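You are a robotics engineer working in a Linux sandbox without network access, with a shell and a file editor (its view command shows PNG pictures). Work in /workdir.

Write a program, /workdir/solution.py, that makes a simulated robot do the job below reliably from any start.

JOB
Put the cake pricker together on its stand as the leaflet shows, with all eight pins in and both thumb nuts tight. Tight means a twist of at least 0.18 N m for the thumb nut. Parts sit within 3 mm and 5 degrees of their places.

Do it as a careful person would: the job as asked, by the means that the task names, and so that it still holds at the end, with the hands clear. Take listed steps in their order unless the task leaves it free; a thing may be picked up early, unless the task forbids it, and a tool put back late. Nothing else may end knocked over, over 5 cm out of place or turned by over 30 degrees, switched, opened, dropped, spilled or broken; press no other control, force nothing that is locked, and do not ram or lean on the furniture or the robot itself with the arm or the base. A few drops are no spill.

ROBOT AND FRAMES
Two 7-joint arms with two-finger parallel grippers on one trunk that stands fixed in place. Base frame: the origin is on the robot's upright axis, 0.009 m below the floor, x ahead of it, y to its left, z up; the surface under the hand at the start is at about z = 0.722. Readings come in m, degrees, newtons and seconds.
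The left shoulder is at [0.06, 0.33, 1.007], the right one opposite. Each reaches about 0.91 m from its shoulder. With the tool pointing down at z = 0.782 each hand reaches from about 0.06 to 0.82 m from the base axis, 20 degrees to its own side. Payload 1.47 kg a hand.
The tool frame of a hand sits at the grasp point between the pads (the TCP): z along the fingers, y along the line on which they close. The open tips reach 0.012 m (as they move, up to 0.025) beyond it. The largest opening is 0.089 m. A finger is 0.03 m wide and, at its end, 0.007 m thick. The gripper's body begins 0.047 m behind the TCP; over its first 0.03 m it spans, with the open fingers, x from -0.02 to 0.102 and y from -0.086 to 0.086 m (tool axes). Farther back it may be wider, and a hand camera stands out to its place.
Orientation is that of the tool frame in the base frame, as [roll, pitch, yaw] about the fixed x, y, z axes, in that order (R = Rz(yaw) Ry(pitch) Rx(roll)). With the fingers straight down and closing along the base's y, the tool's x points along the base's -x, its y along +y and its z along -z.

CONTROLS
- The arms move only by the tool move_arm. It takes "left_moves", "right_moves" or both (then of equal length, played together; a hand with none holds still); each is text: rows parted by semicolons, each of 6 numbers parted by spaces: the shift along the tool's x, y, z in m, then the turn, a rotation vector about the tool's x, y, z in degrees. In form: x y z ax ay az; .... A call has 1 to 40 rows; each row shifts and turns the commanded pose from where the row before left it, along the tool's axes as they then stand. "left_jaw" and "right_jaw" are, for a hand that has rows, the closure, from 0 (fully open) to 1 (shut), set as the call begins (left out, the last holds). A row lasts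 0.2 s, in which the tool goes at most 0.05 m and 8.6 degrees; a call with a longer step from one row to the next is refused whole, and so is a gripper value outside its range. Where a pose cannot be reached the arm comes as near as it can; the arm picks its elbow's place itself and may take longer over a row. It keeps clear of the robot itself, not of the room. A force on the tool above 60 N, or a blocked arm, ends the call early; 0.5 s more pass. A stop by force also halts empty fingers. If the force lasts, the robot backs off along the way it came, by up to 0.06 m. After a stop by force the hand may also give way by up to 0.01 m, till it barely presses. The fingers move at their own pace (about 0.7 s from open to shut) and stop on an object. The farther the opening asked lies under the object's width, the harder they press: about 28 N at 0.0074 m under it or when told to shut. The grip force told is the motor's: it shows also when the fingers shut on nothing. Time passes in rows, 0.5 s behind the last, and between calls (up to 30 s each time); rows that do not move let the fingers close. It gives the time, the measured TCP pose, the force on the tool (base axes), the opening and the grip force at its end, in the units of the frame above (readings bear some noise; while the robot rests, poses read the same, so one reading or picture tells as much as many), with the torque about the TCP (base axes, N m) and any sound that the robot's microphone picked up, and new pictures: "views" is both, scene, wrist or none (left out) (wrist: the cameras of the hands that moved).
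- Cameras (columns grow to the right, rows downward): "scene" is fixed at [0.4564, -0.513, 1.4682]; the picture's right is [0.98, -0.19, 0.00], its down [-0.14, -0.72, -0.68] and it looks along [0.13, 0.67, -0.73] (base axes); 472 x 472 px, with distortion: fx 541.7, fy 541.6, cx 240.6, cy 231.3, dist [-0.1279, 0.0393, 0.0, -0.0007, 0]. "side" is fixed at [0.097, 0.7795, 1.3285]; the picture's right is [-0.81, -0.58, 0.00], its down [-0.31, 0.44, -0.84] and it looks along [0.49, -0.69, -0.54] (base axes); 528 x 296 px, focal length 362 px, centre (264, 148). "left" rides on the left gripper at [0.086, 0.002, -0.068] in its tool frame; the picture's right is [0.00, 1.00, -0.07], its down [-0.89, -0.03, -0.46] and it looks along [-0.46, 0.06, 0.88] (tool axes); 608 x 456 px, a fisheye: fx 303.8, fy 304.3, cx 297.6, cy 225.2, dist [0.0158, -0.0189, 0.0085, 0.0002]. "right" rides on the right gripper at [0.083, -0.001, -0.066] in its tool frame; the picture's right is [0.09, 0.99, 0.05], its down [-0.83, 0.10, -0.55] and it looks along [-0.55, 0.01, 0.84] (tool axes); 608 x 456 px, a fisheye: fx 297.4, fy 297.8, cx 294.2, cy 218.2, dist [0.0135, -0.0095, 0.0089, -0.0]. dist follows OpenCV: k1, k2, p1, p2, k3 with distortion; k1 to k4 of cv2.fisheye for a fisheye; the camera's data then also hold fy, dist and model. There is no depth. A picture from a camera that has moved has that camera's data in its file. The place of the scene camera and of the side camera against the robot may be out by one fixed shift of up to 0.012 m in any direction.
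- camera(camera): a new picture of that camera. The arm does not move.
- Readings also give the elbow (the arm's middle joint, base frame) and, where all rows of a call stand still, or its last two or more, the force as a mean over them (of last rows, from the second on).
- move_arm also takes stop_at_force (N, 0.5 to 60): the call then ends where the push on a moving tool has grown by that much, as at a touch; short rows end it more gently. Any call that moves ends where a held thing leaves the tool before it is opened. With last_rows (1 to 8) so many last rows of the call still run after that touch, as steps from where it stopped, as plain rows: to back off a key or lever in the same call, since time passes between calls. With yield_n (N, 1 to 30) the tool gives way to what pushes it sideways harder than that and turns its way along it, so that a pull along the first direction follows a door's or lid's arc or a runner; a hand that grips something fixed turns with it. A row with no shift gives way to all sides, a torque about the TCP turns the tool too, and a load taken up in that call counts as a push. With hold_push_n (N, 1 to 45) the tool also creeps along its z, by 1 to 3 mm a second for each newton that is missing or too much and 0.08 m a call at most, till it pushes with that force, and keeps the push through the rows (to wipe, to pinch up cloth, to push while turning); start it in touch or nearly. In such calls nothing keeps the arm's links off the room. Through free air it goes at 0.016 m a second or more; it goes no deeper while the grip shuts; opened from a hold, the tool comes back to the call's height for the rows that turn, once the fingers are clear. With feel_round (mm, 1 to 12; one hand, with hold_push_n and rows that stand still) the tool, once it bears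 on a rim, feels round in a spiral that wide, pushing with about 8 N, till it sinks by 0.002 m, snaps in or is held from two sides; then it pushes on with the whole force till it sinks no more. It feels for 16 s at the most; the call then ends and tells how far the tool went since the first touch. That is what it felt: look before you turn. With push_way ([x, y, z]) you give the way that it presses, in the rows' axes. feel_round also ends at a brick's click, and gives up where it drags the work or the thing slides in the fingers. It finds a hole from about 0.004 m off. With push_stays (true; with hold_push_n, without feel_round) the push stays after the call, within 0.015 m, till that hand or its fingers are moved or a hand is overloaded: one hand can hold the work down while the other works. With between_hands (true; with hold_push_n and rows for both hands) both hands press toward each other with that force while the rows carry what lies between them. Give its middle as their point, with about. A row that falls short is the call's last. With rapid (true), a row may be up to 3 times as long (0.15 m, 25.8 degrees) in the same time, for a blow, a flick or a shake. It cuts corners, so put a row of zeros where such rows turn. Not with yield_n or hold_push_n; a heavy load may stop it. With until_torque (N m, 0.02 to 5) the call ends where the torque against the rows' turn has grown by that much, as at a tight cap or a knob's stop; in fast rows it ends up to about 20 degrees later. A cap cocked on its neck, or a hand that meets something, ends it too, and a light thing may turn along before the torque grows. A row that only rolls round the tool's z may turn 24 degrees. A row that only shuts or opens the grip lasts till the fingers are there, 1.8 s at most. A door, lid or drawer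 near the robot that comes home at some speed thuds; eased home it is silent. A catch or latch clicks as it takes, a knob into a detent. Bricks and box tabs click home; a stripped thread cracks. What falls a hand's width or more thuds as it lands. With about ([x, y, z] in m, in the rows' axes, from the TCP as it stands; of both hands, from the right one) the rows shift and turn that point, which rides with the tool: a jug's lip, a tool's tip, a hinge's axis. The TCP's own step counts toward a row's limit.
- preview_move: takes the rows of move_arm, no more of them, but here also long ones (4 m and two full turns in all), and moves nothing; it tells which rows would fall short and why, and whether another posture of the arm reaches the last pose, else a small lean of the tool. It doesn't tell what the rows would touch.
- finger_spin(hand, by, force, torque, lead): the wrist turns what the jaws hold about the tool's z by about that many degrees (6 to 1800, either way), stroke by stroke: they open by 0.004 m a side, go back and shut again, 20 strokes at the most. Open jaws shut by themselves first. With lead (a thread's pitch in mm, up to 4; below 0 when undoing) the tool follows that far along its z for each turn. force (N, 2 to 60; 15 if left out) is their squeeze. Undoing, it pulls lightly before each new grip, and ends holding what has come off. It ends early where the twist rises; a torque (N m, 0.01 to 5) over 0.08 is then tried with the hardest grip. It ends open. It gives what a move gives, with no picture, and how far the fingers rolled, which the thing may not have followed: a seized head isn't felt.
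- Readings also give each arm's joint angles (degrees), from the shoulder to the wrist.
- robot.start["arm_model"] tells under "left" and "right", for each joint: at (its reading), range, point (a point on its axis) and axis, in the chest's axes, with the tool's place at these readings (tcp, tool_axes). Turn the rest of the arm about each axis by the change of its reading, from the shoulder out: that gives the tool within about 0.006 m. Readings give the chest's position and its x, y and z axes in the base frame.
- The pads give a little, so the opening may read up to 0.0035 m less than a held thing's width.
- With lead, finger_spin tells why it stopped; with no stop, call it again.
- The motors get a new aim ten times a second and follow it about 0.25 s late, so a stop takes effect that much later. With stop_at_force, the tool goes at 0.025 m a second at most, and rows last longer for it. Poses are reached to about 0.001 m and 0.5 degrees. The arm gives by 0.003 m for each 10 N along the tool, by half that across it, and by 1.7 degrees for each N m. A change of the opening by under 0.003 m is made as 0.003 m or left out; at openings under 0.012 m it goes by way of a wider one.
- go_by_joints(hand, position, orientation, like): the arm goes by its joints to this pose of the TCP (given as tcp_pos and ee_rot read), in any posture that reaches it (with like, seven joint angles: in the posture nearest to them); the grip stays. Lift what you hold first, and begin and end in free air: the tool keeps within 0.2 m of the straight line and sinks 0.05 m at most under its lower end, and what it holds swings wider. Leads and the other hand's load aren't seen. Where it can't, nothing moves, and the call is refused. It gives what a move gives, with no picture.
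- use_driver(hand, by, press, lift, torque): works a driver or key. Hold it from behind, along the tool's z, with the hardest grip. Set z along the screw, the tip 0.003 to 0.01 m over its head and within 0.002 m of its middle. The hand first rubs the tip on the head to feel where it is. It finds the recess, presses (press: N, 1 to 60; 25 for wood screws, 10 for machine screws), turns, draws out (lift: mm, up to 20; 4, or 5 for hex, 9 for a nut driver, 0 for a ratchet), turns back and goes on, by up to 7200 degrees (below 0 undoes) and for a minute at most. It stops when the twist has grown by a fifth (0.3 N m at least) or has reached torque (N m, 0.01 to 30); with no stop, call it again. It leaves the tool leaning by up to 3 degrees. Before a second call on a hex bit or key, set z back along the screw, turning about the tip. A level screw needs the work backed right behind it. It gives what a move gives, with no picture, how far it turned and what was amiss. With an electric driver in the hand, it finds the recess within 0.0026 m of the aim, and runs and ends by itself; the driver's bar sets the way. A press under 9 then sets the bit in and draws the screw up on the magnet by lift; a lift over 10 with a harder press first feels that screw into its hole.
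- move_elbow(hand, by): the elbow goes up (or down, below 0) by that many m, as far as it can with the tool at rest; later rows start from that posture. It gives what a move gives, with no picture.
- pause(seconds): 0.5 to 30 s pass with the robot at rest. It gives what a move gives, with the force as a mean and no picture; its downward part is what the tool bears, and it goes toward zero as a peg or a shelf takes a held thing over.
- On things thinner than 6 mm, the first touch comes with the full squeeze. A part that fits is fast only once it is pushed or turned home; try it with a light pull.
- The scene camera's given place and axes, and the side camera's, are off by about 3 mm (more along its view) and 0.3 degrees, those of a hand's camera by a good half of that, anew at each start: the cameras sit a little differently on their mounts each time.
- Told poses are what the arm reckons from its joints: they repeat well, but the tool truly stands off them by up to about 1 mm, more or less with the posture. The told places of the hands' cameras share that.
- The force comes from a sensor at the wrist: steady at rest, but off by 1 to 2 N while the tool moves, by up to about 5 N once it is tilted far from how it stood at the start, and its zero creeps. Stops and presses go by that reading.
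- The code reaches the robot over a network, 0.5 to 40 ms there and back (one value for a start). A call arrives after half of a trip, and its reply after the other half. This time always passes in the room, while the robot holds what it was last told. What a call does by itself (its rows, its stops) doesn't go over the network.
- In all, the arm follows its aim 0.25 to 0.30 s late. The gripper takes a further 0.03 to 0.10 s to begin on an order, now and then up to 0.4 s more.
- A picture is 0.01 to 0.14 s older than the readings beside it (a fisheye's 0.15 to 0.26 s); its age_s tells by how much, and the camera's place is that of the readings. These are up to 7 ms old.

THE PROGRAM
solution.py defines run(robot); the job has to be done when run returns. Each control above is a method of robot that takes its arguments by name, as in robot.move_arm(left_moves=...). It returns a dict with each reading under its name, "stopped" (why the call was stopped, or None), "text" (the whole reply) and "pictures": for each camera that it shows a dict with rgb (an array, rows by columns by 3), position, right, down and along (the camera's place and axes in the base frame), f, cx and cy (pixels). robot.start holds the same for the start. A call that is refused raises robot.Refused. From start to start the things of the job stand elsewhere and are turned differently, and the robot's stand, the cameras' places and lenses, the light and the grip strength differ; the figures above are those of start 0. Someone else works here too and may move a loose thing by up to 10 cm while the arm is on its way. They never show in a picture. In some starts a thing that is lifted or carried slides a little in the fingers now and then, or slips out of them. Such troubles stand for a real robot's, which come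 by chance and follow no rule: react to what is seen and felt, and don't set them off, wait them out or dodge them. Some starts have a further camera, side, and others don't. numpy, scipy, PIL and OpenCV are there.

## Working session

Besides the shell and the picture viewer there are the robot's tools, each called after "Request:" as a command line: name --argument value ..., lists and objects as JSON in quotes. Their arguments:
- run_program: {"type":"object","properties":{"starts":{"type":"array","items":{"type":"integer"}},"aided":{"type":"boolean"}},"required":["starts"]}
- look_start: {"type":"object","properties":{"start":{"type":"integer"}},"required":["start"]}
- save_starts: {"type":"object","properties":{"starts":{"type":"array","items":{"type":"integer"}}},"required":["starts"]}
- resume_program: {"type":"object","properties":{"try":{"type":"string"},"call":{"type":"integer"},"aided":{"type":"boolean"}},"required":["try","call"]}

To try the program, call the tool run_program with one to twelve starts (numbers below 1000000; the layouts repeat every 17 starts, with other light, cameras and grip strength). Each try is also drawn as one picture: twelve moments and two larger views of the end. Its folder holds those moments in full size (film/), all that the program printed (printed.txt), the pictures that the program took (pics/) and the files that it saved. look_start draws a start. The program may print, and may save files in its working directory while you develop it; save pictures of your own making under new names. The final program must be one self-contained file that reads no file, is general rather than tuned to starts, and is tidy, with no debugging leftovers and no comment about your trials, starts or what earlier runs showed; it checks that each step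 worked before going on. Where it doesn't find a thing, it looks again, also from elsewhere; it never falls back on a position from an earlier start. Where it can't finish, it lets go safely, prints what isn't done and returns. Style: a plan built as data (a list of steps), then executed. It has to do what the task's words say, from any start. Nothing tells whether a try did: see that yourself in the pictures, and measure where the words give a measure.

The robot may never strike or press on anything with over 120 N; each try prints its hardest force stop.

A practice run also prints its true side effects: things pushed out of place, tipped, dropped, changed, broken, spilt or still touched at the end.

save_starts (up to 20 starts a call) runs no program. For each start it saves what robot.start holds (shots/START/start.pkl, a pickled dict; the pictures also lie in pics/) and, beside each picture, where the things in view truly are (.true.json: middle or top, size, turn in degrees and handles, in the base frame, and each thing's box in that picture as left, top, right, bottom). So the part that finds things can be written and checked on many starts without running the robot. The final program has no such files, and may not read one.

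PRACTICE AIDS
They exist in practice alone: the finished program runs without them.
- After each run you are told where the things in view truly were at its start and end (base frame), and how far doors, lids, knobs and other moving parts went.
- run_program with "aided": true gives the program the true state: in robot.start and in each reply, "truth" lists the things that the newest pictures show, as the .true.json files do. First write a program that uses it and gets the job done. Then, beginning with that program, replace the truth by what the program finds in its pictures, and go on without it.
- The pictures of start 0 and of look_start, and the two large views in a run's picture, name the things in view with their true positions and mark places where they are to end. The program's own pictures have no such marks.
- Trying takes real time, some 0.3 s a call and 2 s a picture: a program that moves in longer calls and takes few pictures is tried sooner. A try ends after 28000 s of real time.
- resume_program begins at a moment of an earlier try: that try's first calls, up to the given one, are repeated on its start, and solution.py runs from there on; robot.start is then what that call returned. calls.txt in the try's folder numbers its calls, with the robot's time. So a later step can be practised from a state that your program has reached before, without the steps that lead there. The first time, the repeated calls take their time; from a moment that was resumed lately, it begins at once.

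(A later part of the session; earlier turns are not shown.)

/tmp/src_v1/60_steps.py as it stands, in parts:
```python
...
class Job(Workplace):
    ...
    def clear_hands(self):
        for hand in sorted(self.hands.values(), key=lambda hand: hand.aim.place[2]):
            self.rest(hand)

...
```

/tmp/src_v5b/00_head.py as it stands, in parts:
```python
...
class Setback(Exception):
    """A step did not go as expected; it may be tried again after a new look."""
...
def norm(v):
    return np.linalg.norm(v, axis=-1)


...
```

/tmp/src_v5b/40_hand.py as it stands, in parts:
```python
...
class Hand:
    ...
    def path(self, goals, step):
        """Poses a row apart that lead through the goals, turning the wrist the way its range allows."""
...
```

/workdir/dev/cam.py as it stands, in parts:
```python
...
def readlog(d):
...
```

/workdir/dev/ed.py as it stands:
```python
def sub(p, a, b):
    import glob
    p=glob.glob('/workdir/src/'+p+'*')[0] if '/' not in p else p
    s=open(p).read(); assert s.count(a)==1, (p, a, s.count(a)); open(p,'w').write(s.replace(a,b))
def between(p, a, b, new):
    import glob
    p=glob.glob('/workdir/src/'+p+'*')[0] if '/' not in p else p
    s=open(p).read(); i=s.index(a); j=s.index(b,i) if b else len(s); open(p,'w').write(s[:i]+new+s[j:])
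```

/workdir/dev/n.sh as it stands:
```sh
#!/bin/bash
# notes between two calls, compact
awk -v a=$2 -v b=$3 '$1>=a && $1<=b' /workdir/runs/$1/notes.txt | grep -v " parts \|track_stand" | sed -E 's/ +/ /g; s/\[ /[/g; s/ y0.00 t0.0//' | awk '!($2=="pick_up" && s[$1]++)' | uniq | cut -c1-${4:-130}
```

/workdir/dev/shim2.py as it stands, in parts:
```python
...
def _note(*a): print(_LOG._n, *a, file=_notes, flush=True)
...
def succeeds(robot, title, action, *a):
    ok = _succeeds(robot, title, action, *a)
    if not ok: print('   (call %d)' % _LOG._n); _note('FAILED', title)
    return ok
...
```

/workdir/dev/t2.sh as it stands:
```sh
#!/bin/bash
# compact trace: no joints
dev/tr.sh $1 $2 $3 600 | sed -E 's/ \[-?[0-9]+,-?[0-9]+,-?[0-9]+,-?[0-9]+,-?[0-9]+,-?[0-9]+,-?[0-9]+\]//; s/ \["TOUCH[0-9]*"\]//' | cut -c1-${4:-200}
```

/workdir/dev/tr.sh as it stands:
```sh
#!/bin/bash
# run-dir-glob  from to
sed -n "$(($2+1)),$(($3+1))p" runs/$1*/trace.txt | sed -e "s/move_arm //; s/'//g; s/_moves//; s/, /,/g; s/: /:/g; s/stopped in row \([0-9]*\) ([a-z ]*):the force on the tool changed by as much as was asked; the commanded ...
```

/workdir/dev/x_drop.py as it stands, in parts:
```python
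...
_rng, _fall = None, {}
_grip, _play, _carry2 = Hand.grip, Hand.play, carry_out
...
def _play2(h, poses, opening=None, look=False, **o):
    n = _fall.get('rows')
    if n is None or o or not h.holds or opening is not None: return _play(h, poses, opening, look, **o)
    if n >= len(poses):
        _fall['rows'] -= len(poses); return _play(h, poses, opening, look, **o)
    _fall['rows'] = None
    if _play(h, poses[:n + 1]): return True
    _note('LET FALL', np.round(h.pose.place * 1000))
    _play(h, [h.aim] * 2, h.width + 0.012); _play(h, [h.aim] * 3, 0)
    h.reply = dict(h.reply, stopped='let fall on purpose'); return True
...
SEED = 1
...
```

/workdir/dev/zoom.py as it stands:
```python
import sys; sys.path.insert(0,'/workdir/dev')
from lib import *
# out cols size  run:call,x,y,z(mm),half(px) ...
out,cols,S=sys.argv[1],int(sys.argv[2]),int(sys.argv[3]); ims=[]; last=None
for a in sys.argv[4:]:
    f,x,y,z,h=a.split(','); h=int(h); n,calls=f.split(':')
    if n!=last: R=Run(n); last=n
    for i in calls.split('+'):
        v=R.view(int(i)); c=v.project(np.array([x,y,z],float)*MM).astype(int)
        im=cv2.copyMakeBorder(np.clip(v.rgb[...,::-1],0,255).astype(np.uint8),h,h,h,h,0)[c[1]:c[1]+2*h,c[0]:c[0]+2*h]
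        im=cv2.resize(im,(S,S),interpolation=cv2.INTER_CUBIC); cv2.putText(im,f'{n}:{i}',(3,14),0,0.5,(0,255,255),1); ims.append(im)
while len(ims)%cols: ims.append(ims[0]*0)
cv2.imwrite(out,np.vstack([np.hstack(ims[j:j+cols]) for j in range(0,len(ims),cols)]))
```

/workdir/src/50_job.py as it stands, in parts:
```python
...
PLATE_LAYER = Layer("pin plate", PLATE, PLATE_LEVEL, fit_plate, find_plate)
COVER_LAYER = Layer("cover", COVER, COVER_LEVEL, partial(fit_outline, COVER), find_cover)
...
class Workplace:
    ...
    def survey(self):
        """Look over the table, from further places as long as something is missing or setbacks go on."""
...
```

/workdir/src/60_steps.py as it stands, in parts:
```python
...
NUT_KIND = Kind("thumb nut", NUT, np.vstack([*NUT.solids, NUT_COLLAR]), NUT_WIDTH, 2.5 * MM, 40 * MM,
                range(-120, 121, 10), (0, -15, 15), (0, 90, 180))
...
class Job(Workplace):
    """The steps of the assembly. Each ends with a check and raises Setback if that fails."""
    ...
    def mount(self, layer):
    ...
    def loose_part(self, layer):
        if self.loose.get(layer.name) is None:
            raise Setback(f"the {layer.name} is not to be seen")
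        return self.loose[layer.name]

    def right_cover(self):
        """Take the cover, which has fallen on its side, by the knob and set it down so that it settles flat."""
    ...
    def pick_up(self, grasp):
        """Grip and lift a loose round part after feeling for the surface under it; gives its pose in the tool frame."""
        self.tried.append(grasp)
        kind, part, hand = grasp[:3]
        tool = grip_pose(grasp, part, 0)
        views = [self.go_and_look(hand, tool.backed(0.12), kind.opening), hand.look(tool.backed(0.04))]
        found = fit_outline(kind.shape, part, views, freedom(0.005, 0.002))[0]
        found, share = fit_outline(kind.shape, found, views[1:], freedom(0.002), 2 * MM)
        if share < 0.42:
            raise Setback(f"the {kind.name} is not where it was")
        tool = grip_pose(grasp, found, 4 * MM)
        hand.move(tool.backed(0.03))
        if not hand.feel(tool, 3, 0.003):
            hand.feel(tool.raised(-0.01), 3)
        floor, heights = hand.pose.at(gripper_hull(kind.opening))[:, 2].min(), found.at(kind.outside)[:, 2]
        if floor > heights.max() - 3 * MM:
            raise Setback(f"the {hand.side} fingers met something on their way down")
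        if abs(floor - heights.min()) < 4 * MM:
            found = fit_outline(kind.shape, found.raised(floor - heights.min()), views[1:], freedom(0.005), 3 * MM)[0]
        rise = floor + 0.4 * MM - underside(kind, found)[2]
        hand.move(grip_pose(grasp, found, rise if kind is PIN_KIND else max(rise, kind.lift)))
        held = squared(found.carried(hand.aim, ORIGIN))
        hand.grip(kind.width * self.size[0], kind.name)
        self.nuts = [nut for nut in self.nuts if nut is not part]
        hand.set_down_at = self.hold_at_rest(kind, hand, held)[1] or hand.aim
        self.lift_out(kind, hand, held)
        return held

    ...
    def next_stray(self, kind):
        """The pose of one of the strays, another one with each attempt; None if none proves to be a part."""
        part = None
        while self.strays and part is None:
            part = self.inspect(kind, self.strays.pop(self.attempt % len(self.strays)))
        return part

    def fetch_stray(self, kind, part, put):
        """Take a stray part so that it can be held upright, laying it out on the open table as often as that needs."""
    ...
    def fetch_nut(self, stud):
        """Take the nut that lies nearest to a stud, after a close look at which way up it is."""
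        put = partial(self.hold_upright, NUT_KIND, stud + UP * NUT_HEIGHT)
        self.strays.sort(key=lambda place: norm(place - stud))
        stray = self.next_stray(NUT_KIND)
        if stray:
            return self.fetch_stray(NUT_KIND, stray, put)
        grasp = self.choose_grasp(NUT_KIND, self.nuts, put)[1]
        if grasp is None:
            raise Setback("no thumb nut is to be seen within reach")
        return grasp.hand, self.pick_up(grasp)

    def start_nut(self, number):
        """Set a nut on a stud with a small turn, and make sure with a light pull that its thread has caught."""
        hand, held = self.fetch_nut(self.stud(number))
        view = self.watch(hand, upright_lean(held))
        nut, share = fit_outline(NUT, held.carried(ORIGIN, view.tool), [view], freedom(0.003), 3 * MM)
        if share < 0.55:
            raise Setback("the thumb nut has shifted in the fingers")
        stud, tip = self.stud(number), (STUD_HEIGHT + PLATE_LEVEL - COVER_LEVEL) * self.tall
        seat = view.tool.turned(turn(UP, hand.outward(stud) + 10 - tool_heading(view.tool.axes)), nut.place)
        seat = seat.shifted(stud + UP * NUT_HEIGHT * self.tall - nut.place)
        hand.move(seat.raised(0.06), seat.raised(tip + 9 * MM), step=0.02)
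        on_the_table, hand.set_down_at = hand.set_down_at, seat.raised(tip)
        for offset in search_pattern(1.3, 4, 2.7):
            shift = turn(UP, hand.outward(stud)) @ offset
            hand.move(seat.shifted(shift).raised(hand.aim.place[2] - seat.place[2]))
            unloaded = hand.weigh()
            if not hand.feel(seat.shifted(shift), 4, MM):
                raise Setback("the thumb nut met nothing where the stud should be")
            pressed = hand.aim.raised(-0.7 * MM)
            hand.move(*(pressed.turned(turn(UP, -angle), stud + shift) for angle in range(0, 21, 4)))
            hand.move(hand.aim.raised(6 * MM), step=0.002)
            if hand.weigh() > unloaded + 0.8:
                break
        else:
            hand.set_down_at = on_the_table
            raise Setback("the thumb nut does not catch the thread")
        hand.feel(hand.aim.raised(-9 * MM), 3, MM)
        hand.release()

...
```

```bash
cd /workdir/dev; python3 - <<'EOF'
from ed import *
between('60','''        self.strays.sort(key=lambda place''','''    def start_nut''','''        self.strays.sort(key=lambda place: norm(place - stud))
        nut = self.next_stray(NUT_KIND) or next(iter(self.nuts), None)
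        if nut is None:
            raise Setback("no thumb nut is to be seen within reach")
        return self.fetch_stray(NUT_KIND, nut, put)

''')
sub('60','''        self.nuts = [nut for nut in self.nuts if nut is not part]
''','')
EOF
cd ..; python3 - <<'EOF'
import sys,glob,os; sys.path.insert(0,'/workdir/dev')
import re
for d in sorted(glob.glob('runs/0*')):
    f=d+'/trace.txt'
    if not os.path.exists(f): continue
    g=None; n=0
    for l in open(f):
        m=re.search(r"\} ([\d.]+) \[(.*?)\]",l)
        if not m: continue
        if "_jaw': 1.0" in l:
            w=re.findall(r"\] ([\d.]+) ([\d.]+)",l); g=(float(m.group(1)),m.group(2),w[0][0] if w else None); n+=1
        if 'left the tool' in l: print(d[5:],l.split()[0],'grip#',n,'w',g[2],'dt %.1f'%(float(m.group(1))-g[0]),g[1],'->',m.group(2))
EOF
```

```text
015_start3 75 grip# 6 w 0.0109 dt 4.2 0.6725, -0.0968, 0.8812 -> 0.6351, 0.0669, 1.0021
029_start18 78 grip# 6 w 0.0104 dt 4.2 0.6359, -0.1256, 0.7834 -> 0.5993, 0.0835, 0.8959
029_start20 39 grip# 2 w 0.0108 dt 4.7 0.5947, -0.0746, 0.8785 -> 0.6318, 0.13, 1.005
029_start22 19 grip# 1 w 0.052 dt 9.9 0.5651, 0.5577, 0.7464 -> 0.6326, 0.2935, 0.8311
029_start22 163 grip# 12 w 0.0229 dt 1.4 0.7541, -0.0671, 0.7307 -> 0.7325, -0.055, 0.8217
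029_start27 125 grip# 8 w 0.0103 dt 13.5 0.6496, -0.0948, 0.7975 -> 0.6332, 0.1434, 0.821
029_start27 152 grip# 10 w 0.0368 dt 5.2 0.7047, 0.4444, 0.7732 -> 0.6231, 0.264, 0.9083
031_start24 203 grip# 2 w 0.0241 dt 52.1 0.5207, 0.1457, 0.8162 -> 0.5209, 0.1462, 0.8261
034_start24 61 grip# 3 w 0.0233 dt 11.4 0.6226, 0.2398, 0.818 -> 0.6176, 0.2421, 0.8534
039_start18 155 grip# 11 w 0.0108 dt 4.2 0.6819, -0.1097, 0.7846 -> 0.5854, 0.0624, 0.8965
039_start25 107 grip# 4 w 0.0104 dt 105.2 0.5864, -0.186, 0.7913 -> 0.5594, 0.0944, 0.9329
039_start27 22 grip# 1 w 0.0545 dt 20.0 0.5919, 0.4402, 0.753 -> 0.5849, 0.1678, 0.8867
042_start18 149 grip# 10 w 0.0367 dt 5.0 0.6393, 0.4088, 0.7616 -> 0.5937, 0.2535, 0.8952
042_start22 17 grip# 1 w 0.052 dt 3.4 0.5653, 0.5575, 0.7465 -> 0.5618, 0.5439, 0.9037
042_start22 68 grip# 5 w 0.0101 dt 1.7 0.6815, 0.0153, 0.7847 -> 0.6806, 0.0148, 0.8456
```

```bash
cd /workdir; grep -n "def fetch_nut" -A 10 src/60_steps.py; python3 - <<'EOF'
s=open('/workdir/dev/x_drop.py').read()
s=s.replace("_play(h, [h.aim] * 2, h.width + 0.012); _play","_play(h, (poses[n + 1:] + poses[-1:] * 3)[:3], h.width + 0.012); _play")
open('/workdir/dev/x_drop.py','w').write(s)
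open('/workdir/dev/x_flat.py','w').write(s+'''
DROP = {'pin plate': (1.0, 34), 'cover': (1.0, 34)}
def _run(robot):
    global _rng
    _rng = np.random.default_rng(int(abs(robot.start['left_tcp_pos'][0]) * 1e4) + SEED)
    job = Job(robot); job.survey()
    for layer, count in ((PLATE_LAYER, NP), (COVER_LAYER, NC)):
        fails = drops = 0; job.attempt = 0; job.tried = []
        while fails < 3:
            _fall['armed'] = drops < count; _fall['rows'] = None
            _note('STEP', layer.name, drops, fails)
            try:
                if layer is COVER_LAYER and drops >= count:
                    if job.loose_part(layer).tilt > 50: job.right_cover()
                    break
                job.mount(layer); break
            except Setback as e:
                _note('FAILED', e)
                if 'on purpose' in str(e) or 'left the tool' in str(e): drops += 1; fails = 0; job.tried = []
                else: fails += 1; print(_LOG._n, e)
            succeeds(robot, 'let go', job.let_go); job.attempt = 1 + fails; succeeds(robot, 'survey', job.survey)
        print(layer.name, 'drops', drops, 'fails', fails)
    job.clear_hands()
NP, NC = 4, 5
''')
EOF
dev/build.sh None 99 dev/x_flat.py
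```

```text
404:    def fetch_nut(self, stud):
405-        """Take the nut that lies nearest to a stud, after a close look at which way up it is."""
406-        put = partial(self.hold_upright, NUT_KIND, stud + UP * NUT_HEIGHT)
407-        self.strays.sort(key=lambda place: norm(place - stud))
408-        nut = self.next_stray(NUT_KIND) or next(iter(self.nuts), None)
409-        if nut is None:
410-            raise Setback("no thumb nut is to be seen within reach")
411-        return self.fetch_stray(NUT_KIND, nut, put)
412-
413-    def start_nut(self, number):
414-        """Set a nut on a stud with a small turn, and make sure with a light pull that its thread has caught."""
```

Request:
run_program --starts '[18,20,22,27]'

```text
start 18: the program ran to its end; ended at 705 s after 294 calls; force stops 0; side effects: none; picture: runs/043_start18/film.png
truly, at the start (base frame, m): pricker stand middle [0.637, 0.162, 0.732], turned -95.0 degrees; pin plate middle [0.496, 0.444, 0.735], turned -108.0 degrees; pricker pin middle [0.641, -0.031, 0.736], turned 124.0 degrees; pricker pin middle [0.651, -0.067, 0.736], turned 149.0 degrees; pricker pin middle [0.662, -0.104, 0.736], turned 168.0 degrees; pricker pin middle [0.673, -0.14, 0.736], turned 25.0 degrees; pricker pin middle [0.595, -0.044, 0.736], turned -172.0 degrees; pricker pin middle [0.606, -0.081, 0.736], turned 167.0 degrees; pricker pin middle [0.617, -0.117, 0.736], turned 72.0 degrees; pricker pin middle [0.627, -0.153, 0.736], turned -74.0 degrees; pricker cover middle [0.611, 0.454, 0.741], turned 106.0 degrees; thumb nut middle [0.717, -0.145, 0.713], turned 45.0 degrees; thumb nut middle [0.676, -0.039, 0.713], turned -157.0 degrees; pin board middle [0.629, -0.093, 0.726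], turned -74.0 degrees; plate board middle [0.551, 0.437, 0.709], turned -76.0 degrees; pricker leaflet middle [0.846, 0.164, 0.83], turned -82.0 degrees
truly, at the end (base frame, m): pricker stand middle [0.637, 0.162, 0.732], turned -95.0 degrees; pin plate middle [0.637, 0.162, 0.769], turned 85.0 degrees; pricker pin middle [0.641, -0.031, 0.736], turned 124.0 degrees; pricker pin middle [0.651, -0.067, 0.736], turned 149.0 degrees; pricker pin middle [0.662, -0.104, 0.736], turned 168.0 degrees; pricker pin middle [0.673, -0.14, 0.736], turned 25.0 degrees; pricker pin middle [0.595, -0.044, 0.736], turned -172.0 degrees; pricker pin middle [0.606, -0.081, 0.736], turned 167.0 degrees; pricker pin middle [0.617, -0.117, 0.736], turned 72.0 degrees; pricker pin middle [0.627, -0.153, 0.736], turned -74.0 degrees; pricker cover middle [0.611, 0.454, 0.741], turned 106.0 degrees; thumb nut middle [0.717, -0.145, 0.713], turned 45.0 degrees; thumb nut middle [0.676, -0.039, 0.713], turned -157.0 degrees; plate board middle [0.551, 0.437, 0.709], turned -76.0 degrees
Could not survey: the stand is not to be seen.
   (call 119)
120 the pin plate is not where it was
Could not survey: the stand is not to be seen.
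   (call 147)
148 the pin plate is not where it was
Could not survey: the stand is not to be seen.
   (call 175)
176 the pin plate is not where it was
Could not survey: the stand is not to be seen.
   (call 203)
pin plate drops 4 fails 3
207 the fingers cannot get at the cover's knob
Could not survey: the stand is not to be seen.
   (call 233)
237 the fingers cannot get at the cover's knob
Could not survey: the stand is not to be seen.
   (call 261)
265 the fingers cannot get at the cover's knob
Could not survey: the stand is not to be seen.
   (call 291)
cover drops 0 fails 3

start 20: the program ran to its end; ended at 969 s after 379 calls; force stops 0; side effects: sp cover was dropped, not set down; sp plate was dropped, not set down; picture: runs/043_start20/film.png
truly, at the start (base frame, m): pricker stand middle [0.678, 0.174, 0.827], turned -96.0 degrees; pin plate middle [0.52, 0.491, 0.828], turned 65.0 degrees; pricker pin middle [0.662, -0.055, 0.83], turned -79.0 degrees; pricker pin middle [0.67, -0.095, 0.83], turned 37.0 degrees; pricker pin middle [0.677, -0.136, 0.83], turned -120.0 degrees; pricker pin middle [0.692, -0.193, 0.83], turned 83.0 degrees; pricker pin middle [0.595, -0.074, 0.83], turned -112.0 degrees; pricker pin middle [0.619, -0.105, 0.83], turned -110.0 degrees; pricker pin middle [0.608, -0.146, 0.83], turned 139.0 degrees; pricker pin middle [0.634, -0.185, 0.83], turned -152.0 degrees; pricker cover middle [0.643, 0.484, 0.835], turned 88.0 degrees; thumb nut middle [0.896, -0.264, 0.796], turned 30.0 degrees; thumb nut middle [0.725, -0.051, 0.805], turned 87.0 degrees; pin board middle [0.643, -0.121, 0.82], turned -79.0 degrees; plate board middle [0.588, 0.486, 0.799], turned -92.0 degrees
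truly, at the end (base frame, m): pricker stand middle [0.678, 0.175, 0.827], turned -96.0 degrees; pin plate middle [0.678, 0.175, 0.869], turned -96.0 degrees; pricker pin middle [0.662, -0.055, 0.83], turned -79.0 degrees; pricker pin middle [0.67, -0.095, 0.83], turned 37.0 degrees; pricker pin middle [0.677, -0.136, 0.83], turned -120.0 degrees; pricker pin middle [0.692, -0.193, 0.83], turned 83.0 degrees; pricker pin middle [0.595, -0.074, 0.83], turned -112.0 degrees; pricker pin middle [0.619, -0.105, 0.83], turned -110.0 degrees; pricker pin middle [0.608, -0.146, 0.83], turned 139.0 degrees; pricker pin middle [0.634, -0.185, 0.83], turned -152.0 degrees; pricker cover middle [0.572, 0.199, 0.814], turned 88.0 degrees; thumb nut middle [0.896, -0.264, 0.796], turned 30.0 degrees; thumb nut middle [0.725, -0.051, 0.805], turned 87.0 degrees; plate board middle [0.588, 0.487, 0.799], turned -92.0 degrees
pin plate drops 4 fails 0
224 the left hand did not get a proper hold of the cover
256 the left hand did not get a proper hold of the cover
cover drops 5 fails 0

start 22: the program ran to its end; ended at 901 s after 358 calls; force stops 0; side effects: sp cover was dropped, not set down; sp plate was dropped, not set down; picture: runs/043_start22/film.png
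truly, at the start (base frame, m): pricker stand middle [0.646, 0.298, 0.734], turned -81.0 degrees; pin plate middle [0.564, 0.557, 0.735], turned 76.0 degrees; pricker pin middle [0.665, 0.142, 0.737], turned -95.0 degrees; pricker pin middle [0.676, 0.09, 0.737], turned -50.0 degrees; pricker pin middle [0.679, 0.052, 0.737], turned 156.0 degrees; pricker pin middle [0.681, 0.015, 0.737], turned 49.0 degrees; pricker pin middle [0.627, 0.124, 0.737], turned -86.0 degrees; pricker pin middle [0.63, 0.087, 0.737], turned -126.0 degrees; pricker pin middle [0.632, 0.049, 0.737], turned -24.0 degrees; pricker pin middle [0.618, 0.014, 0.737], turned -67.0 degrees; pricker cover middle [0.654, 0.572, 0.739], turned 77.0 degrees; thumb nut middle [0.756, -0.07, 0.706], turned 41.0 degrees; thumb nut middle [0.882, 0.136, 0.706], turned 11.0 degrees; pin board middle [0.649, 0.069, 0.727], turned -86.0 degrees; plate board middle [0.613, 0.545, 0.708], turned -85.0 degrees
truly, at the end (base frame, m): pricker stand middle [0.646, 0.298, 0.734], turned -81.0 degrees; pin plate middle [0.646, 0.298, 0.748], turned -80.0 degrees; pricker pin middle [0.665, 0.142, 0.737], turned -95.0 degrees; pricker pin middle [0.676, 0.09, 0.737], turned -50.0 degrees; pricker pin middle [0.679, 0.052, 0.737], turned 156.0 degrees; pricker pin middle [0.681, 0.015, 0.737], turned 49.0 degrees; pricker pin middle [0.627, 0.124, 0.737], turned -86.0 degrees; pricker pin middle [0.63, 0.087, 0.737], turned -126.0 degrees; pricker pin middle [0.632, 0.049, 0.737], turned -24.0 degrees; pricker pin middle [0.618, 0.014, 0.737], turned -67.0 degrees; pricker cover middle [0.642, 0.298, 0.788], turned 98.0 degrees; thumb nut middle [0.756, -0.07, 0.706], turned 41.0 degrees; thumb nut middle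 [0.882, 0.136, 0.706], turned 11.0 degrees; plate board middle [0.614, 0.545, 0.708], turned -85.0 degrees
78 the pin plate is not to be seen
103 the pin plate is not to be seen
pin plate drops 4 fails 0
Could not survey: the pin plate is not to be seen.
   (call 273)
274 the cover is not where it was
Could not survey: the pin plate is not to be seen.
   (call 301)
302 the cover is not where it was
Could not survey: the pin plate is not to be seen.
   (call 328)
329 the cover is not where it was
Could not survey: the pin plate is not to be seen.
   (call 356)
cover drops 4 fails 3

start 27: the program ran to its end; ended at 758 s after 300 calls; force stops 0; side effects: sp plate was dropped, not set down; picture: runs/043_start27/film.png
truly, at the start (base frame, m): pricker stand middle [0.653, 0.155, 0.742], turned -100.0 degrees; pin plate middle [0.591, 0.439, 0.742], turned -100.0 degrees; pricker pin middle [0.661, -0.017, 0.746], turned -100.0 degrees; pricker pin middle [0.654, -0.056, 0.746], turned -143.0 degrees; pricker pin middle [0.648, -0.094, 0.746], turned -132.0 degrees; pricker pin middle [0.637, -0.149, 0.746], turned -141.0 degrees; pricker pin middle [0.613, -0.009, 0.746], turned -100.0 degrees; pricker pin middle [0.606, -0.048, 0.746], turned -16.0 degrees; pricker pin middle [0.6, -0.086, 0.746], turned -42.0 degrees; pricker pin middle [0.594, -0.124, 0.746], turned 43.0 degrees; pricker cover middle [0.705, 0.444, 0.749], turned 56.0 degrees; thumb nut middle [0.756, 0.212, 0.714], turned -86.0 degrees; thumb nut middle [0.678, -0.107, 0.722], turned 28.0 degrees; pin board middle [0.622, -0.07, 0.736], turned -100.0 degrees
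truly, at the end (base frame, m): pricker stand middle [0.653, 0.155, 0.742], turned -100.0 degrees; pin plate middle [0.653, 0.156, 0.781], turned 80.0 degrees; pricker pin middle [0.661, -0.017, 0.746], turned -100.0 degrees; pricker pin middle [0.654, -0.056, 0.746], turned -143.0 degrees; pricker pin middle [0.648, -0.094, 0.746], turned -132.0 degrees; pricker pin middle [0.637, -0.149, 0.746], turned -141.0 degrees; pricker pin middle [0.613, -0.009, 0.746], turned -100.0 degrees; pricker pin middle [0.606, -0.048, 0.746], turned -16.0 degrees; pricker pin middle [0.6, -0.086, 0.746], turned -42.0 degrees; pricker pin middle [0.594, -0.124, 0.746], turned 43.0 degrees; pricker cover middle [0.654, 0.155, 0.806], turned 80.0 degrees; thumb nut middle [0.756, 0.212, 0.714], turned -86.0 degrees; thumb nut middle [0.678, -0.107, 0.722], turned 28.0 degrees; plate board middle [0.678, 0.442, 0.716], turned -99.0 degrees
15 the left hand did not get a proper hold of the pin plate
75 the pin plate is not to be seen
100 the pin plate is not to be seen
pin plate drops 4 fails 0
Could not survey: the pin plate is not to be seen.
   (call 214)
215 the cover is not where it was
Could not survey: the pin plate is not to be seen.
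   (call 242)
243 the cover is not where it was
Could not survey: the pin plate is not to be seen.
   (call 271)
272 the cover is not where it was
Could not survey: the pin plate is not to be seen.
   (call 298)
cover drops 1 fails 3
```

```bash
cd /workdir; for s in 18 20 22 27; do echo == $s; grep -v "track_stand\|stock\|STEP\|check_load\|FAILED survey" runs/043_start$s/notes.txt | sed -E "s/ +/ /g; s/\[ /[/g; s/parts \[[^]]*\] (\[.*\]) \['[^']*', '[^']*'\] .*/parts \1/; s/FAILED the left hand was stopped: let fall on purpose//" | awk 'NF>1' | awk '!($2=="fetch_flat" && s[$1]++)' | awk '{k=$2 int($3) substr($3,1,5); if ($2=="parts" && k==last) next; last=k; print}' | cut -c1-110 | head -48; done
```

```text
== 18
11 measure_stand [637.6 162.1 754.4] y85.24 t0.0 d [-0.7 -0.2 -0. ] q0.94
11 measure_stand [637. 162. 754.2] y85.22 t0.0 d [-0.5 -0.1 -0.2] q0.96
11 parts [0.95 0.95 0.958] ['[496.3 443.2 726.4] y71.92 t0.2', '[610.6 454.1 724.8] y106.08 t2.2'] ['[717.3 -1
20 parts ['[496.3 443.2 726.4] y71.92 t0.2', '[610.3 453.6 725. ] y106.14 t4.0']
23 fetch_flat plate [496.6 444.2 727.8] y72.04 t0.2 d [0.3 1. 1.4] q1.00
29 LET FALL [569. 168. 851.]
41 parts ['[570.1 167.9 713.8] y-4.93 t3.8', '[610.9 453.8 724. ] y105.96 t2.1']
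42 fetch_flat plate [569.3 168.4 712.9] y-4.89 t4.1 d [-0.8 0.5 -0.9] q1.00
49 LET FALL [587. 166. 830.]
61 parts ['[586.5 166.9 714.5] y151.00 t4.5', '[610.9 453.8 724.5] y106.01 t2.2']
62 fetch_flat plate [585.2 167.6 714.1] y151.06 t4.8 d [-1.3 0.7 -0.4] q1.00
68 LET FALL [521. 171. 836.]
81 parts ['[532.1 174.9 712.3] y171.11 t3.0', '[611.2 453.8 719.3] y105.97 t176.5']
82 fetch_flat plate [531.1 175.2 711.2] y171.10 t3.1 d [-0.9 0.2 -1. ] q1.00
89 LET FALL [636. 162. 800.]
120 fetch_flat plate [532.1 174.9 712.3] y171.11 t3.0 d [0. 0. 0.] q0.00
120 FAILED the pin plate is not where it was
148 fetch_flat plate [532.1 174.9 712.3] y171.11 t3.0 d [0. 0. 0.] q0.00
148 FAILED the pin plate is not where it was
176 fetch_flat plate [532.1 174.9 712.3] y171.11 t3.0 d [0. 0. 0.] q0.00
176 FAILED the pin plate is not where it was
207 right_cover [611. 453.5 719.1] y105.86 t179.7 d [-0.2 -0.3 -0.2] q0.94
207 grasp c700
207 FAILED the fingers cannot get at the cover's knob
237 right_cover [611. 453.4 719.2] y105.86 t179.8 d [-0.1 -0.4 -0.1] q0.94
237 grasp c700
237 FAILED the fingers cannot get at the cover's knob
265 right_cover [611.2 453. 719. ] y105.83 t179.6 d [0. -0.8 -0.3] q0.94
265 grasp c700
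265 FAILED the fingers cannot get at the cover's knob
== 20
11 measure_stand [678. 174.7 852.9] y83.77 t0.0 d [-2.2 -0.9 -0. ] q0.77
11 measure_stand [677.6 174.5 852.7] y83.56 t0.0 d [-0.5 -0.2 -0.3] q0.97
11 parts [1.013 1.013 1.073] ['[519.3 491.2 819.3] y65.01 t1.0', '[642. 485. 818.] y88.03 t1.5'] ['[726.1 -49.
19 parts ['[519.3 491.2 819.2] y64.94 t1.0', '[642.1 484.8 818. ] y88.11 t1.6']
22 fetch_flat plate [518.7 491.7 819.7] y64.91 t0.1 d [-0.6 0.6 0.5] q1.00
28 LET FALL [546. 385. 1003.]
38 parts [1.013 1.013 1.073] ['[547.7 353. 806.4] y0.76 t10.7', '[641.7 484.6 811.3] y88.13 t177.8'] ['[726.2 
46 parts ['[549.6 351.9 807.1] y-0.71 t10.6', '[641.8 484.8 816.5] y88.29 t2.4']
49 fetch_flat plate [548.2 351.3 804. ] y0.62 t9.7 d [-1.4 -0.7 -3.1] q1.00
55 LET FALL [597. 188. 929.]
67 parts [1.013 1.013 1.073] ['[599.4 190.9 805.3] y-69.46 t4.9', '[642. 484.9 817.5] y88.10 t1.8'] ['[726.4 -
76 parts ['[599.2 190.3 804.1] y-69.29 t4.6', '[642. 484.7 817.3] y88.19 t2.3']
79 fetch_flat plate [598.9 188.9 804.3] y-69.46 t4.7 d [-0.4 -1.4 0.3] q1.00
86 LET FALL [643. 181. 932.]
98 parts [1.013 1.013 1.073] ['[660. 177.7 807.4] y-13.12 t0.2', '[641.8 483.9 812. ] y88.14 t178.1'] ['[726.3
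106 parts ['[660.4 177.6 807.7] y-13.46 t1.4', '[641.9 484. 817.3] y88.24 t2.4']
109 fetch_flat plate [660.7 176.8 808. ] y-13.13 t0.3 d [0.3 -0.8 0.3] q1.00
115 LET FALL [593. 185. 1004.]
129 parts [1.013 1.013 1.073] ['[614.7 198.4 805.3] y157.29 t3.9', '[641.8 484.6 811.8] y88.15 t177.8'] ['[725
137 parts ['[614.9 198.6 805.4] y157.40 t4.1', '[642. 484.6 817.2] y88.24 t2.2']
140 fetch_flat plate [615.4 197.5 805.8] y157.29 t4.2 d [0.6 -1.1 0.4] q1.00
151 mount plate [677.7 176.2 860.8] y83.69 t0.3 d [0.6 1.9 0.4] q1.00
152 fetch_flat cover [643. 483.7 816.7] y87.95 t0.5 d [0.9 -0.9 -0.5] q0.92
159 LET FALL [677. 176. 938.]
174 parts [1.013 1.013 1.073] ['[643.2 484.6 812.1] y88.58 t178.3'] ['[726.1 -49.5 813.9] y0.00 t0.0'] [648.4 
183 parts ['[643.3 484.8 817.5] y88.69 t2.0']
187 fetch_flat cover [643.9 484.5 816.6] y88.93 t0.6 d [0.7 -0.3 -1. ] q0.89
193 LET FALL [608. 184. 1003.]
203 parts [1.013 1.013 1.073] ['[598.7 190.2 836.9] y88.67 t80.9'] ['[726. -49.9 813.7] y0.00 t0.0'] [648.4 -1
211 parts ['[599.7 185.5 818.1] y90.77 t89.0']
217 right_cover [598.8 184.4 817.8] y90.71 t87.8 d [-1. -1.1 -0.3] q0.86
217 grasp c109 [569.8 184. 818.9] y90.71 t87.8 left h1 l48
219 pick_up [570.5 183.8 818.9] y90.71 t87.8 d [0.7 -0.3 -0. ] q0.96
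219 pick_up [570.5 183.8 818.9] y90.71 t87.8 d [-0. 0.1 0. ] q0.95
222 pick_up [570.8 183.7 818.4] y90.71 t87.8 d [0.3 -0.1 0. ] q0.94
224 FAILED the left hand did not get a proper hold of the cover
235 parts [1.013 1.013 1.073] ['[598.3 190.7 833.1] y89.84 t81.3'] ['[726.3 -49.3 813.4] y0.00 t0.0'] [648.4 -
243 parts ['[595.8 185.6 820.4] y90.44 t79.9']
249 right_cover [598.9 184.5 816.7] y90.64 t87.8 d [3.1 -1.1 -3.7] q0.86
249 grasp c169 [570. 184.2 817.8] y90.64 t87.8 left h-179 l-32
251 pick_up [568.8 184.4 817.4] y90.64 t87.8 d [-1.2 0.3 -0.3] q0.91
251 pick_up [569. 184.7 817.4] y90.64 t87.8 d [0.1 0.3 0. ] q0.96
254 pick_up [569.1 184.7 817.3] y90.64 t87.8 d [0.2 -0.1 0. ] q0.99
256 FAILED the left hand did not get a proper hold of the cover
266 parts [1.013 1.013 1.073] ['[598.7 189.8 837.4] y88.34 t81.0'] ['[726.2 -49.3 814. ] y0.00 t0.0'] [648.4 -
275 parts ['[599.3 185.7 816.8] y90.62 t89.0']
283 parts ['[604.7 185.6 816.3] y90.64 t91.4']
287 right_cover [604.3 184.9 816.6] y90.60 t92.0 d [-0.4 -0.7 0.2] q0.90
== 22
11 measure_stand [646.8 297.9 758.5] y99.34 t0.0 d [-0.3 -0.6 -0.1] q0.93
11 measure_stand [646.6 297.8 758.5] y99.36 t0.0 d [-0.2 -0.1 0. ] q0.98
11 parts ['[565.6 557.8 727.4] y75.88 t0.2', '[655. 574.5 723.7] y77.47 t4.5']
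12 fetch_flat plate [564.8 557.4 727.5] y75.76 t0.3 d [-0.8 -0.4 0.1] q1.00
17 LET FALL [562. 543. 904.]
27 parts ['[553.1 546.3 726.6] y69.79 t0.1', '[655.1 574.9 720.5] y77.35 t6.7']
28 fetch_flat plate [552.4 545.9 728.2] y69.65 t0.2 d [-0.7 -0.4 1.5] q1.00
32 FAILED the left hand was stopped: stopped in row 5 (left hand): the held thing left the tool; the commanded
45 parts ['[553.4 546.3 727.1] y-111.33 t0.3', '[655.1 574.6 721.1] y77.39 t6.6']
46 fetch_flat plate [552.6 546.2 727.9] y-111.32 t0.3 d [-0.8 -0.1 0.8] q1.00
52 LET FALL [571. 352. 903.]
62 parts [None, '[654.9 575.5 716.2] y77.43 t172.9']
78 FAILED the pin plate is not to be seen
86 parts [None, '[655.2 575. 721.5] y77.40 t6.3']
103 FAILED the pin plate is not to be seen
111 parts [None, '[655.5 574.6 721.8] y77.38 t6.5']
127 parts ['[592.1 258. 728.2] y18.59 t40.5', '[655.3 574.6 722.6] y77.34 t5.7']
128 fetch_flat plate [591. 256.7 729.3] y18.80 t41.4 d [-1. -1.3 1.1] q0.75
134 LET FALL [584. 286. 840.]
147 parts [None, '[655. 575.5 721.2] y77.45 t6.4']
165 parts ['[597. 299.2 730.5] y-171.29 t40.3', '[655. 575. 722.8] y77.45 t5.4']
166 fetch_flat plate [596.6 298.8 730. ] y-171.43 t40.1 d [-0.4 -0.3 -0.5] q0.75
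185 mount plate [646.8 298.1 765.6] y99.64 t0.1 d [0. -0.1 -0.2] q1.00
186 fetch_flat cover [653.9 573.2 722.2] y75.77 t8.8 d [-1.1 -1.9 -0.6] q0.94
190 LET FALL [652. 568. 791.]
202 parts ['[661.9 574.9 721.8] y71.13 t5.9']
203 fetch_flat cover [661. 573.4 721.9] y69.61 t8.3 d [-0.9 -1.5 0.1] q0.97
209 LET FALL [621. 442. 904.]
219 parts ['[618.9 462.3 721. ] y72.46 t11.7']
220 fetch_flat cover [618.8 461.8 720.9] y72.56 t11.9 d [-0.1 -0.5 -0.1] q0.86
226 LET FALL [575. 307. 870.]
236 parts ['[561.6 313.1 701.5] y97.55 t3.9']
237 fetch_flat cover [561.5 313.4 704.4] y97.64 t4.8 d [-0.1 0.2 2.9] q0.97
244 LET FALL [641. 299. 840.]
274 fetch_flat cover [561.6 313.1 701.5] y97.55 t3.9 d [0. 0. 0.] q0.00
274 FAILED the cover is not where it was
302 fetch_flat cover [561.6 313.1 701.5] y97.55 t3.9 d [0. 0. 0.] q0.00
302 FAILED the cover is not where it was
329 fetch_flat cover [561.6 313.1 701.5] y97.55 t3.9 d [0. 0. 0.] q0.00
329 FAILED the cover is not where it was
== 27
11 measure_stand [653.8 155.4 767.4] y80.30 t0.0 d [-0.7 -1.4 0.6] q0.88
11 measure_stand [653.3 155.2 767.3] y80.28 t0.0 d [-0.5 -0.2 -0.1] q0.98
11 parts ['[592.2 440. 736.7] y-100.19 t0.0', '[705.2 444.8 733.1] y55.53 t2.0']
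12 fetch_flat plate [591.9 441.6 736.7] y-100.18 t0.6 d [-0.3 1.6 0. ] q1.00
15 FAILED the left hand did not get a proper hold of the pin plate
25 parts ['[606.8 437.1 733.4] y-101.22 t0.4', '[719.8 445. 732.6] y57.39 t2.9']
26 fetch_flat plate [606.9 438.7 736.3] y-101.34 t0.4 d [0. 1.6 2.9] q1.00
32 LET FALL [605. 416. 909.]
42 parts ['[642.6 400.3 743.3] y72.52 t17.1', '[720.5 445.8 732.9] y57.04 t2.0']
43 fetch_flat plate [641.9 401.8 745.5] y72.84 t19.1 d [-0.7 1.5 2.3] q1.00
49 LET FALL [600. 314. 909.]
59 parts [None, '[720.7 446.2 732.6] y57.18 t1.8']
75 FAILED the pin plate is not to be seen
83 parts [None, '[720.5 446.3 732.6] y57.16 t2.7']
100 FAILED the pin plate is not to be seen
109 parts [None, '[720.9 446.1 732.8] y57.20 t1.6']
125 parts ['[593.4 299.5 737.2] y-129.58 t43.9', '[720.8 445.9 732.9] y57.29 t3.5']
128 fetch_flat plate [594.7 299. 739.2] y-129.84 t45.6 d [1.3 -0.6 2. ] q0.75
134 LET FALL [599. 190. 909.]
136 FAILED the right hand was stopped: let fall on purpose
144 parts ['[546.8 264.9 719.4] y-140.07 t1.0', '[720.9 446.1 732.8] y57.14 t1.4']
145 fetch_flat plate [546.1 266.5 717.7] y-139.76 t0.3 d [-0.7 1.7 -1.7] q1.00
151 LET FALL [580. 183. 909.]
164 parts ['[580.7 182.5 722.6] y-3.95 t3.5', '[720.6 446.4 732. ] y57.16 t1.4']
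165 fetch_flat plate [581.5 181.6 723.7] y-4.19 t4.0 d [0.8 -0.9 1.1] q1.00
176 mount plate [654.1 155.9 775.1] y80.26 t0.2 d [0.6 0.6 0.4] q1.00
177 fetch_flat cover [720.4 445.9 732.8] y56.99 t1.9 d [-0.3 -0.5 0.8] q0.99
184 LET FALL [654. 156. 877.]
215 fetch_flat cover [720.6 446.4 732. ] y57.16 t1.4 d [0. 0. 0.] q0.00
215 FAILED the cover is not where it was
243 fetch_flat cover [720.6 446.4 732. ] y57.16 t1.4 d [0. 0. 0.] q0.00
243 FAILED the cover is not where it was
272 fetch_flat cover [720.6 446.4 732. ] y57.16 t1.4 d [0. 0. 0.] q0.00
272 FAILED the cover is not where it was
```

```bash
cd /workdir; dev/t2.sh 043_start27 12 16 170; dev/t2.sh 043_start20 220 224 170; dev/t2.sh 043_start20 253 256 170; dev/n.sh 043_start20 284 380 120;  dev/t2.sh 043_start20 291 304 150; python3 - <<'EOF'
import sys; sys.path.insert(0,'/workdir/dev')
from lib import *
for n,a,b in (('43_22',53,63),('43_22',120,130),('43_27',50,60),('43_27',120,130),('43_18',90,104),('43_22',245,258),('43_27',185,200)):
    R=readlog(n); print(n,[(i,list(R[i][2]['pictures'])[0][0]) for i in range(a,b) if R[i][2]['pictures']])
EOF
```

```text
12 {left:22,left_jaw:0.26,V} 39.4 [0.5922,0.44,0.8129] [-180.0,0.0,79.8] [0.1,-0.1,0.1] [0.01,0.0,0.01] 0.066 0.1  
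13 {left:3} 40.7 [0.5921,0.4423,0.7876] [-180.0,0.0,79.8] [0.0,0.1,0.2] [-0.01,-0.02,-0.01] 0.066 0.1  
14 {left:14,saf:3} 44.1 [0.5917,0.4427,0.7533] [-180.0,0.0,79.8] [0.0,0.2,0.2] [-0.03,-0.02,0.0] 0.066 0.1  
15 {left:3,left_jaw:1.0} 46.0 [0.594,0.4434,0.7575] [179.8,-0.1,79.9] [-0.3,0.7,7.1] [0.02,0.06,-0.01] 0.0 22.0  
16 {left:3,left_jaw:0.91} 47.8 [0.5942,0.4431,0.7586] [179.8,0.0,79.9] [0.3,0.1,1.8] [-0.03,0.0,-0.01] 0.008 0.0  
220 {left:3} 561.9 [0.54,0.1835,0.8418] [-179.8,-47.7,0.6] [-0.6,-0.2,-0.4] [0.03,-0.11,0.03] 0.0576 0.1  
221 {left:12,saf:3} 564.9 [0.5625,0.184,0.8212] [-179.8,-47.7,0.6] [-0.5,0.1,-0.2] [0.0,-0.08,0.0] 0.0576 0.1  
222 {left:8,saf:3} 566.8 [0.5625,0.1843,0.8142] [-179.9,-47.7,0.7] [-0.4,0.0,0.7] [-0.02,-0.04,-0.01] 0.0576 0.4 TOUCH7
223 {left:3} 568.0 [0.5629,0.1841,0.8207] [179.8,-48.1,0.9] [-0.1,0.0,-0.3] [0.01,-0.05,0.01] 0.0576 0.1  
224 {left:3,left_jaw:1.0} 569.5 [0.5629,0.1841,0.8207] [179.8,-48.1,0.9] [-0.2,0.0,-0.3] [0.01,-0.05,0.0] 0.0 23.2  
253 {left:12,saf:3} 648.3 [0.5627,0.1845,0.8199] [-180.0,32.0,-179.1] [-0.5,0.4,0.1] [-0.03,-0.05,-0.01] 0.0576 0.0  
254 {left:8,saf:3} 649.9 [0.5623,0.1842,0.8137] [-180.0,32.0,-179.1] [-0.6,-0.1,0.4] [0.05,-0.07,0.03] 0.058 0.6 TOUCH6
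255 {left:3} 651.1 [0.5634,0.1856,0.8209] [-180.0,32.0,-179.6] [-0.4,0.0,0.0] [0.01,-0.05,0.01] 0.0576 0.1  
256 {left:3,left_jaw:1.0} 652.6 [0.5634,0.1856,0.8209] [-180.0,32.0,-179.6] [-0.5,0.0,-0.1] [0.02,-0.06,0.02] 0.0 22.6  
287 right_cover [604.3 184.9 816.6] y90.60 t92.0 d [-0.4 -0.7 0.2] q0.90
287 grasp c398 [633.3 185.2 815.5] y90.60 t92.0 left h1 l0
289 pick_up [634.3 185.4 816.6] y90.60 t92.0 d [1.1 0.1 1. ] q0.73
298 LET FALL [615. 191. 1002.]
300 FAILED the left hand was stopped: let fall on purpose
308 stock False table 0.7907 [677.2 177. 852.9] y83.83 t0.0 8 [] 1
316 stock True table 0.7907 [677.4 176.8 852.9] y83.69 t0.0 8 [] 2
316 STEP cover 3 0
319 fetch_flat cover [582.2 203.9 794.5] y88.55 t3.7 d [-1.1 -0.2 -3.3] q0.99
324 LET FALL [572. 205. 1004.]
326 FAILED the left hand was stopped: let fall on purpose
334 stock False table 0.7907 [677.4 177.4 852.9] y83.84 t0.0 8 [] 1
342 stock True table 0.7907 [677.4 177.2 853.1] y83.90 t0.0 8 [] 2
342 STEP cover 4 0
346 fetch_flat cover [570.9 201.5 795. ] y91.13 t3.9 d [-1. 0.3 -2.6] q1.00
351 check_load cover [563.9 202. 962.4] y91.05 t0.3 d [1.6 -1. -0.4] q1.00
352 check_load cover [607.6 183.6 928.7] y84.17 t0.4 d [0.1 0.3 0.2] q1.00
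353 LET FALL [673. 175. 940.]
355 FAILED the left hand was stopped: let fall on purpose
369 stock False table 0.7907 [677.4 176.7 852.2] y83.89 t0.0 8 [] 1
377 stock True table 0.7907 [677.6 176.7 852.6] y83.88 t0.0 8 [] 2
377 STEP cover 5 0
291 {left:13,saf:3} 752.3 [0.6269,0.1845,0.8176] [-179.7,0.0,0.3] [0.0,-0.3,0.0] [0.06,0.0,0.02] 0.058 0.1  
292 {left:8,saf:3} 753.2 [0.6273,0.1851,0.8175] [-179.7,0.0,0.3] [-0.2,0.1,0.2] [0.01,-0.01,0.02] 0.058 0.0 TOUCH2
293 {left:3} 754.4 [0.6287,0.1856,0.8208] [179.8,0.2,0.8] [-0.4,0.2,-0.1] [-0.01,-0.05,0.01] 0.058 0.0  
294 {left:3,left_jaw:1.0} 755.7 [0.6287,0.1856,0.8208] [179.8,0.2,0.8] [-0.5,0.1,-0.1] [-0.01,-0.09,0.01] 0.0384 27.8  
295 {left:3} 756.9 [0.629,0.1856,0.8234] [179.8,0.2,0.8] [0.0,-0.1,-1.3] [0.04,-0.02,0.01] 0.0384 27.8  
296 {left:5,saf:10} 758.4 [0.6177,0.1862,0.8238] [179.8,0.2,0.8] [-0.3,-0.2,-1.6] [0.05,-0.05,0.02] 0.0384 27.9  
297 {left:8} 760.5 [0.6175,0.1862,0.8874] [179.8,0.2,0.8] [-0.3,-0.2,-1.5] [0.05,-0.06,0.01] 0.0384 27.9  
298 {left:6} 762.3 [0.6149,0.191,1.0025] [179.8,-3.5,-11.6] [-0.4,0.1,-1.2] [0.01,-0.07,0.02] 0.0384 27.7  
299 {left:3,left_jaw:0.434} 763.4 [0.6119,0.1973,1.0029] [179.9,-8.9,-30.1] [-0.2,-0.1,0.0] [0.03,-0.03,0.03] 0.0501 0.1  [heard:thud]
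300 {left:3,left_jaw:1.0} 765.0 [0.6118,0.1973,1.0027] [179.9,-8.9,-30.1] [-0.2,-0.2,0.1] [0.05,-0.02,0.03] 0.0 20.5  
301 {left:13} 768.1 [0.3992,0.5607,1.0693] [179.9,0.1,34.4] [0.0,-0.1,-0.2] [0.03,-0.01,0.02] 0.0 19.9  
302 move_elbow {hand:left,by:0.3} 769.0 [0.3993,0.5604,1.0691] [179.9,0.1,34.3] [0.1,-0.2,0.1] [0.05,0.02,0.02] 0.0 20.4  [left hand out of reach,appr
303 {right:10,right_jaw:0.0,V} 771.5 [0.5696,-0.3192,1.0613] [179.9,-27.8,0.6] [0.0,0.1,0.4] [-0.03,0.03,-0.01] 0.0888 0.0  
304 {right:9,right_jaw:0.0,V} 773.9 [0.6395,-0.0795,1.0601] [179.8,-31.9,11.8] [-0.2,0.2,0.3] [-0.04,-0.01,-0.02] 0.0888 0.0  
43_22 [(57, 'r'), (58, 'r'), (61, 'l'), (62, 'l')]
43_22 [(122, 'r'), (123, 'r'), (126, 'l'), (127, 'l'), (128, 'l')]
43_27 [(54, 'r'), (55, 'r'), (58, 'l'), (59, 'l')]
43_27 [(120, 'r'), (121, 'r'), (124, 'l'), (125, 'l'), (128, 'r')]
43_18 [(97, 'r'), (98, 'r'), (101, 'l'), (102, 'l'), (103, 'l')]
43_22 [(251, 'r'), (252, 'r'), (255, 'l'), (256, 'l')]
43_27 [(191, 'r'), (192, 'r'), (195, 'l'), (196, 'l')]
```

```bash
cd /workdir; python3 dev/zoom.py /tmp/m.png 6 260 43_20:214+216,599,184,818,110 43_20:219,599,184,818,200 43_27:12,592,441,737,200 43_27:24+25,640,441,737,130 43_22:61+62+128,591,257,729,130 43_27:58+59+128,594,299,739,130 43_18:101+102,637,162,762,120 43_22:255+256,646,298,780,120 43_27:195+196,653,155,790,120
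```

```text
(no output)
```

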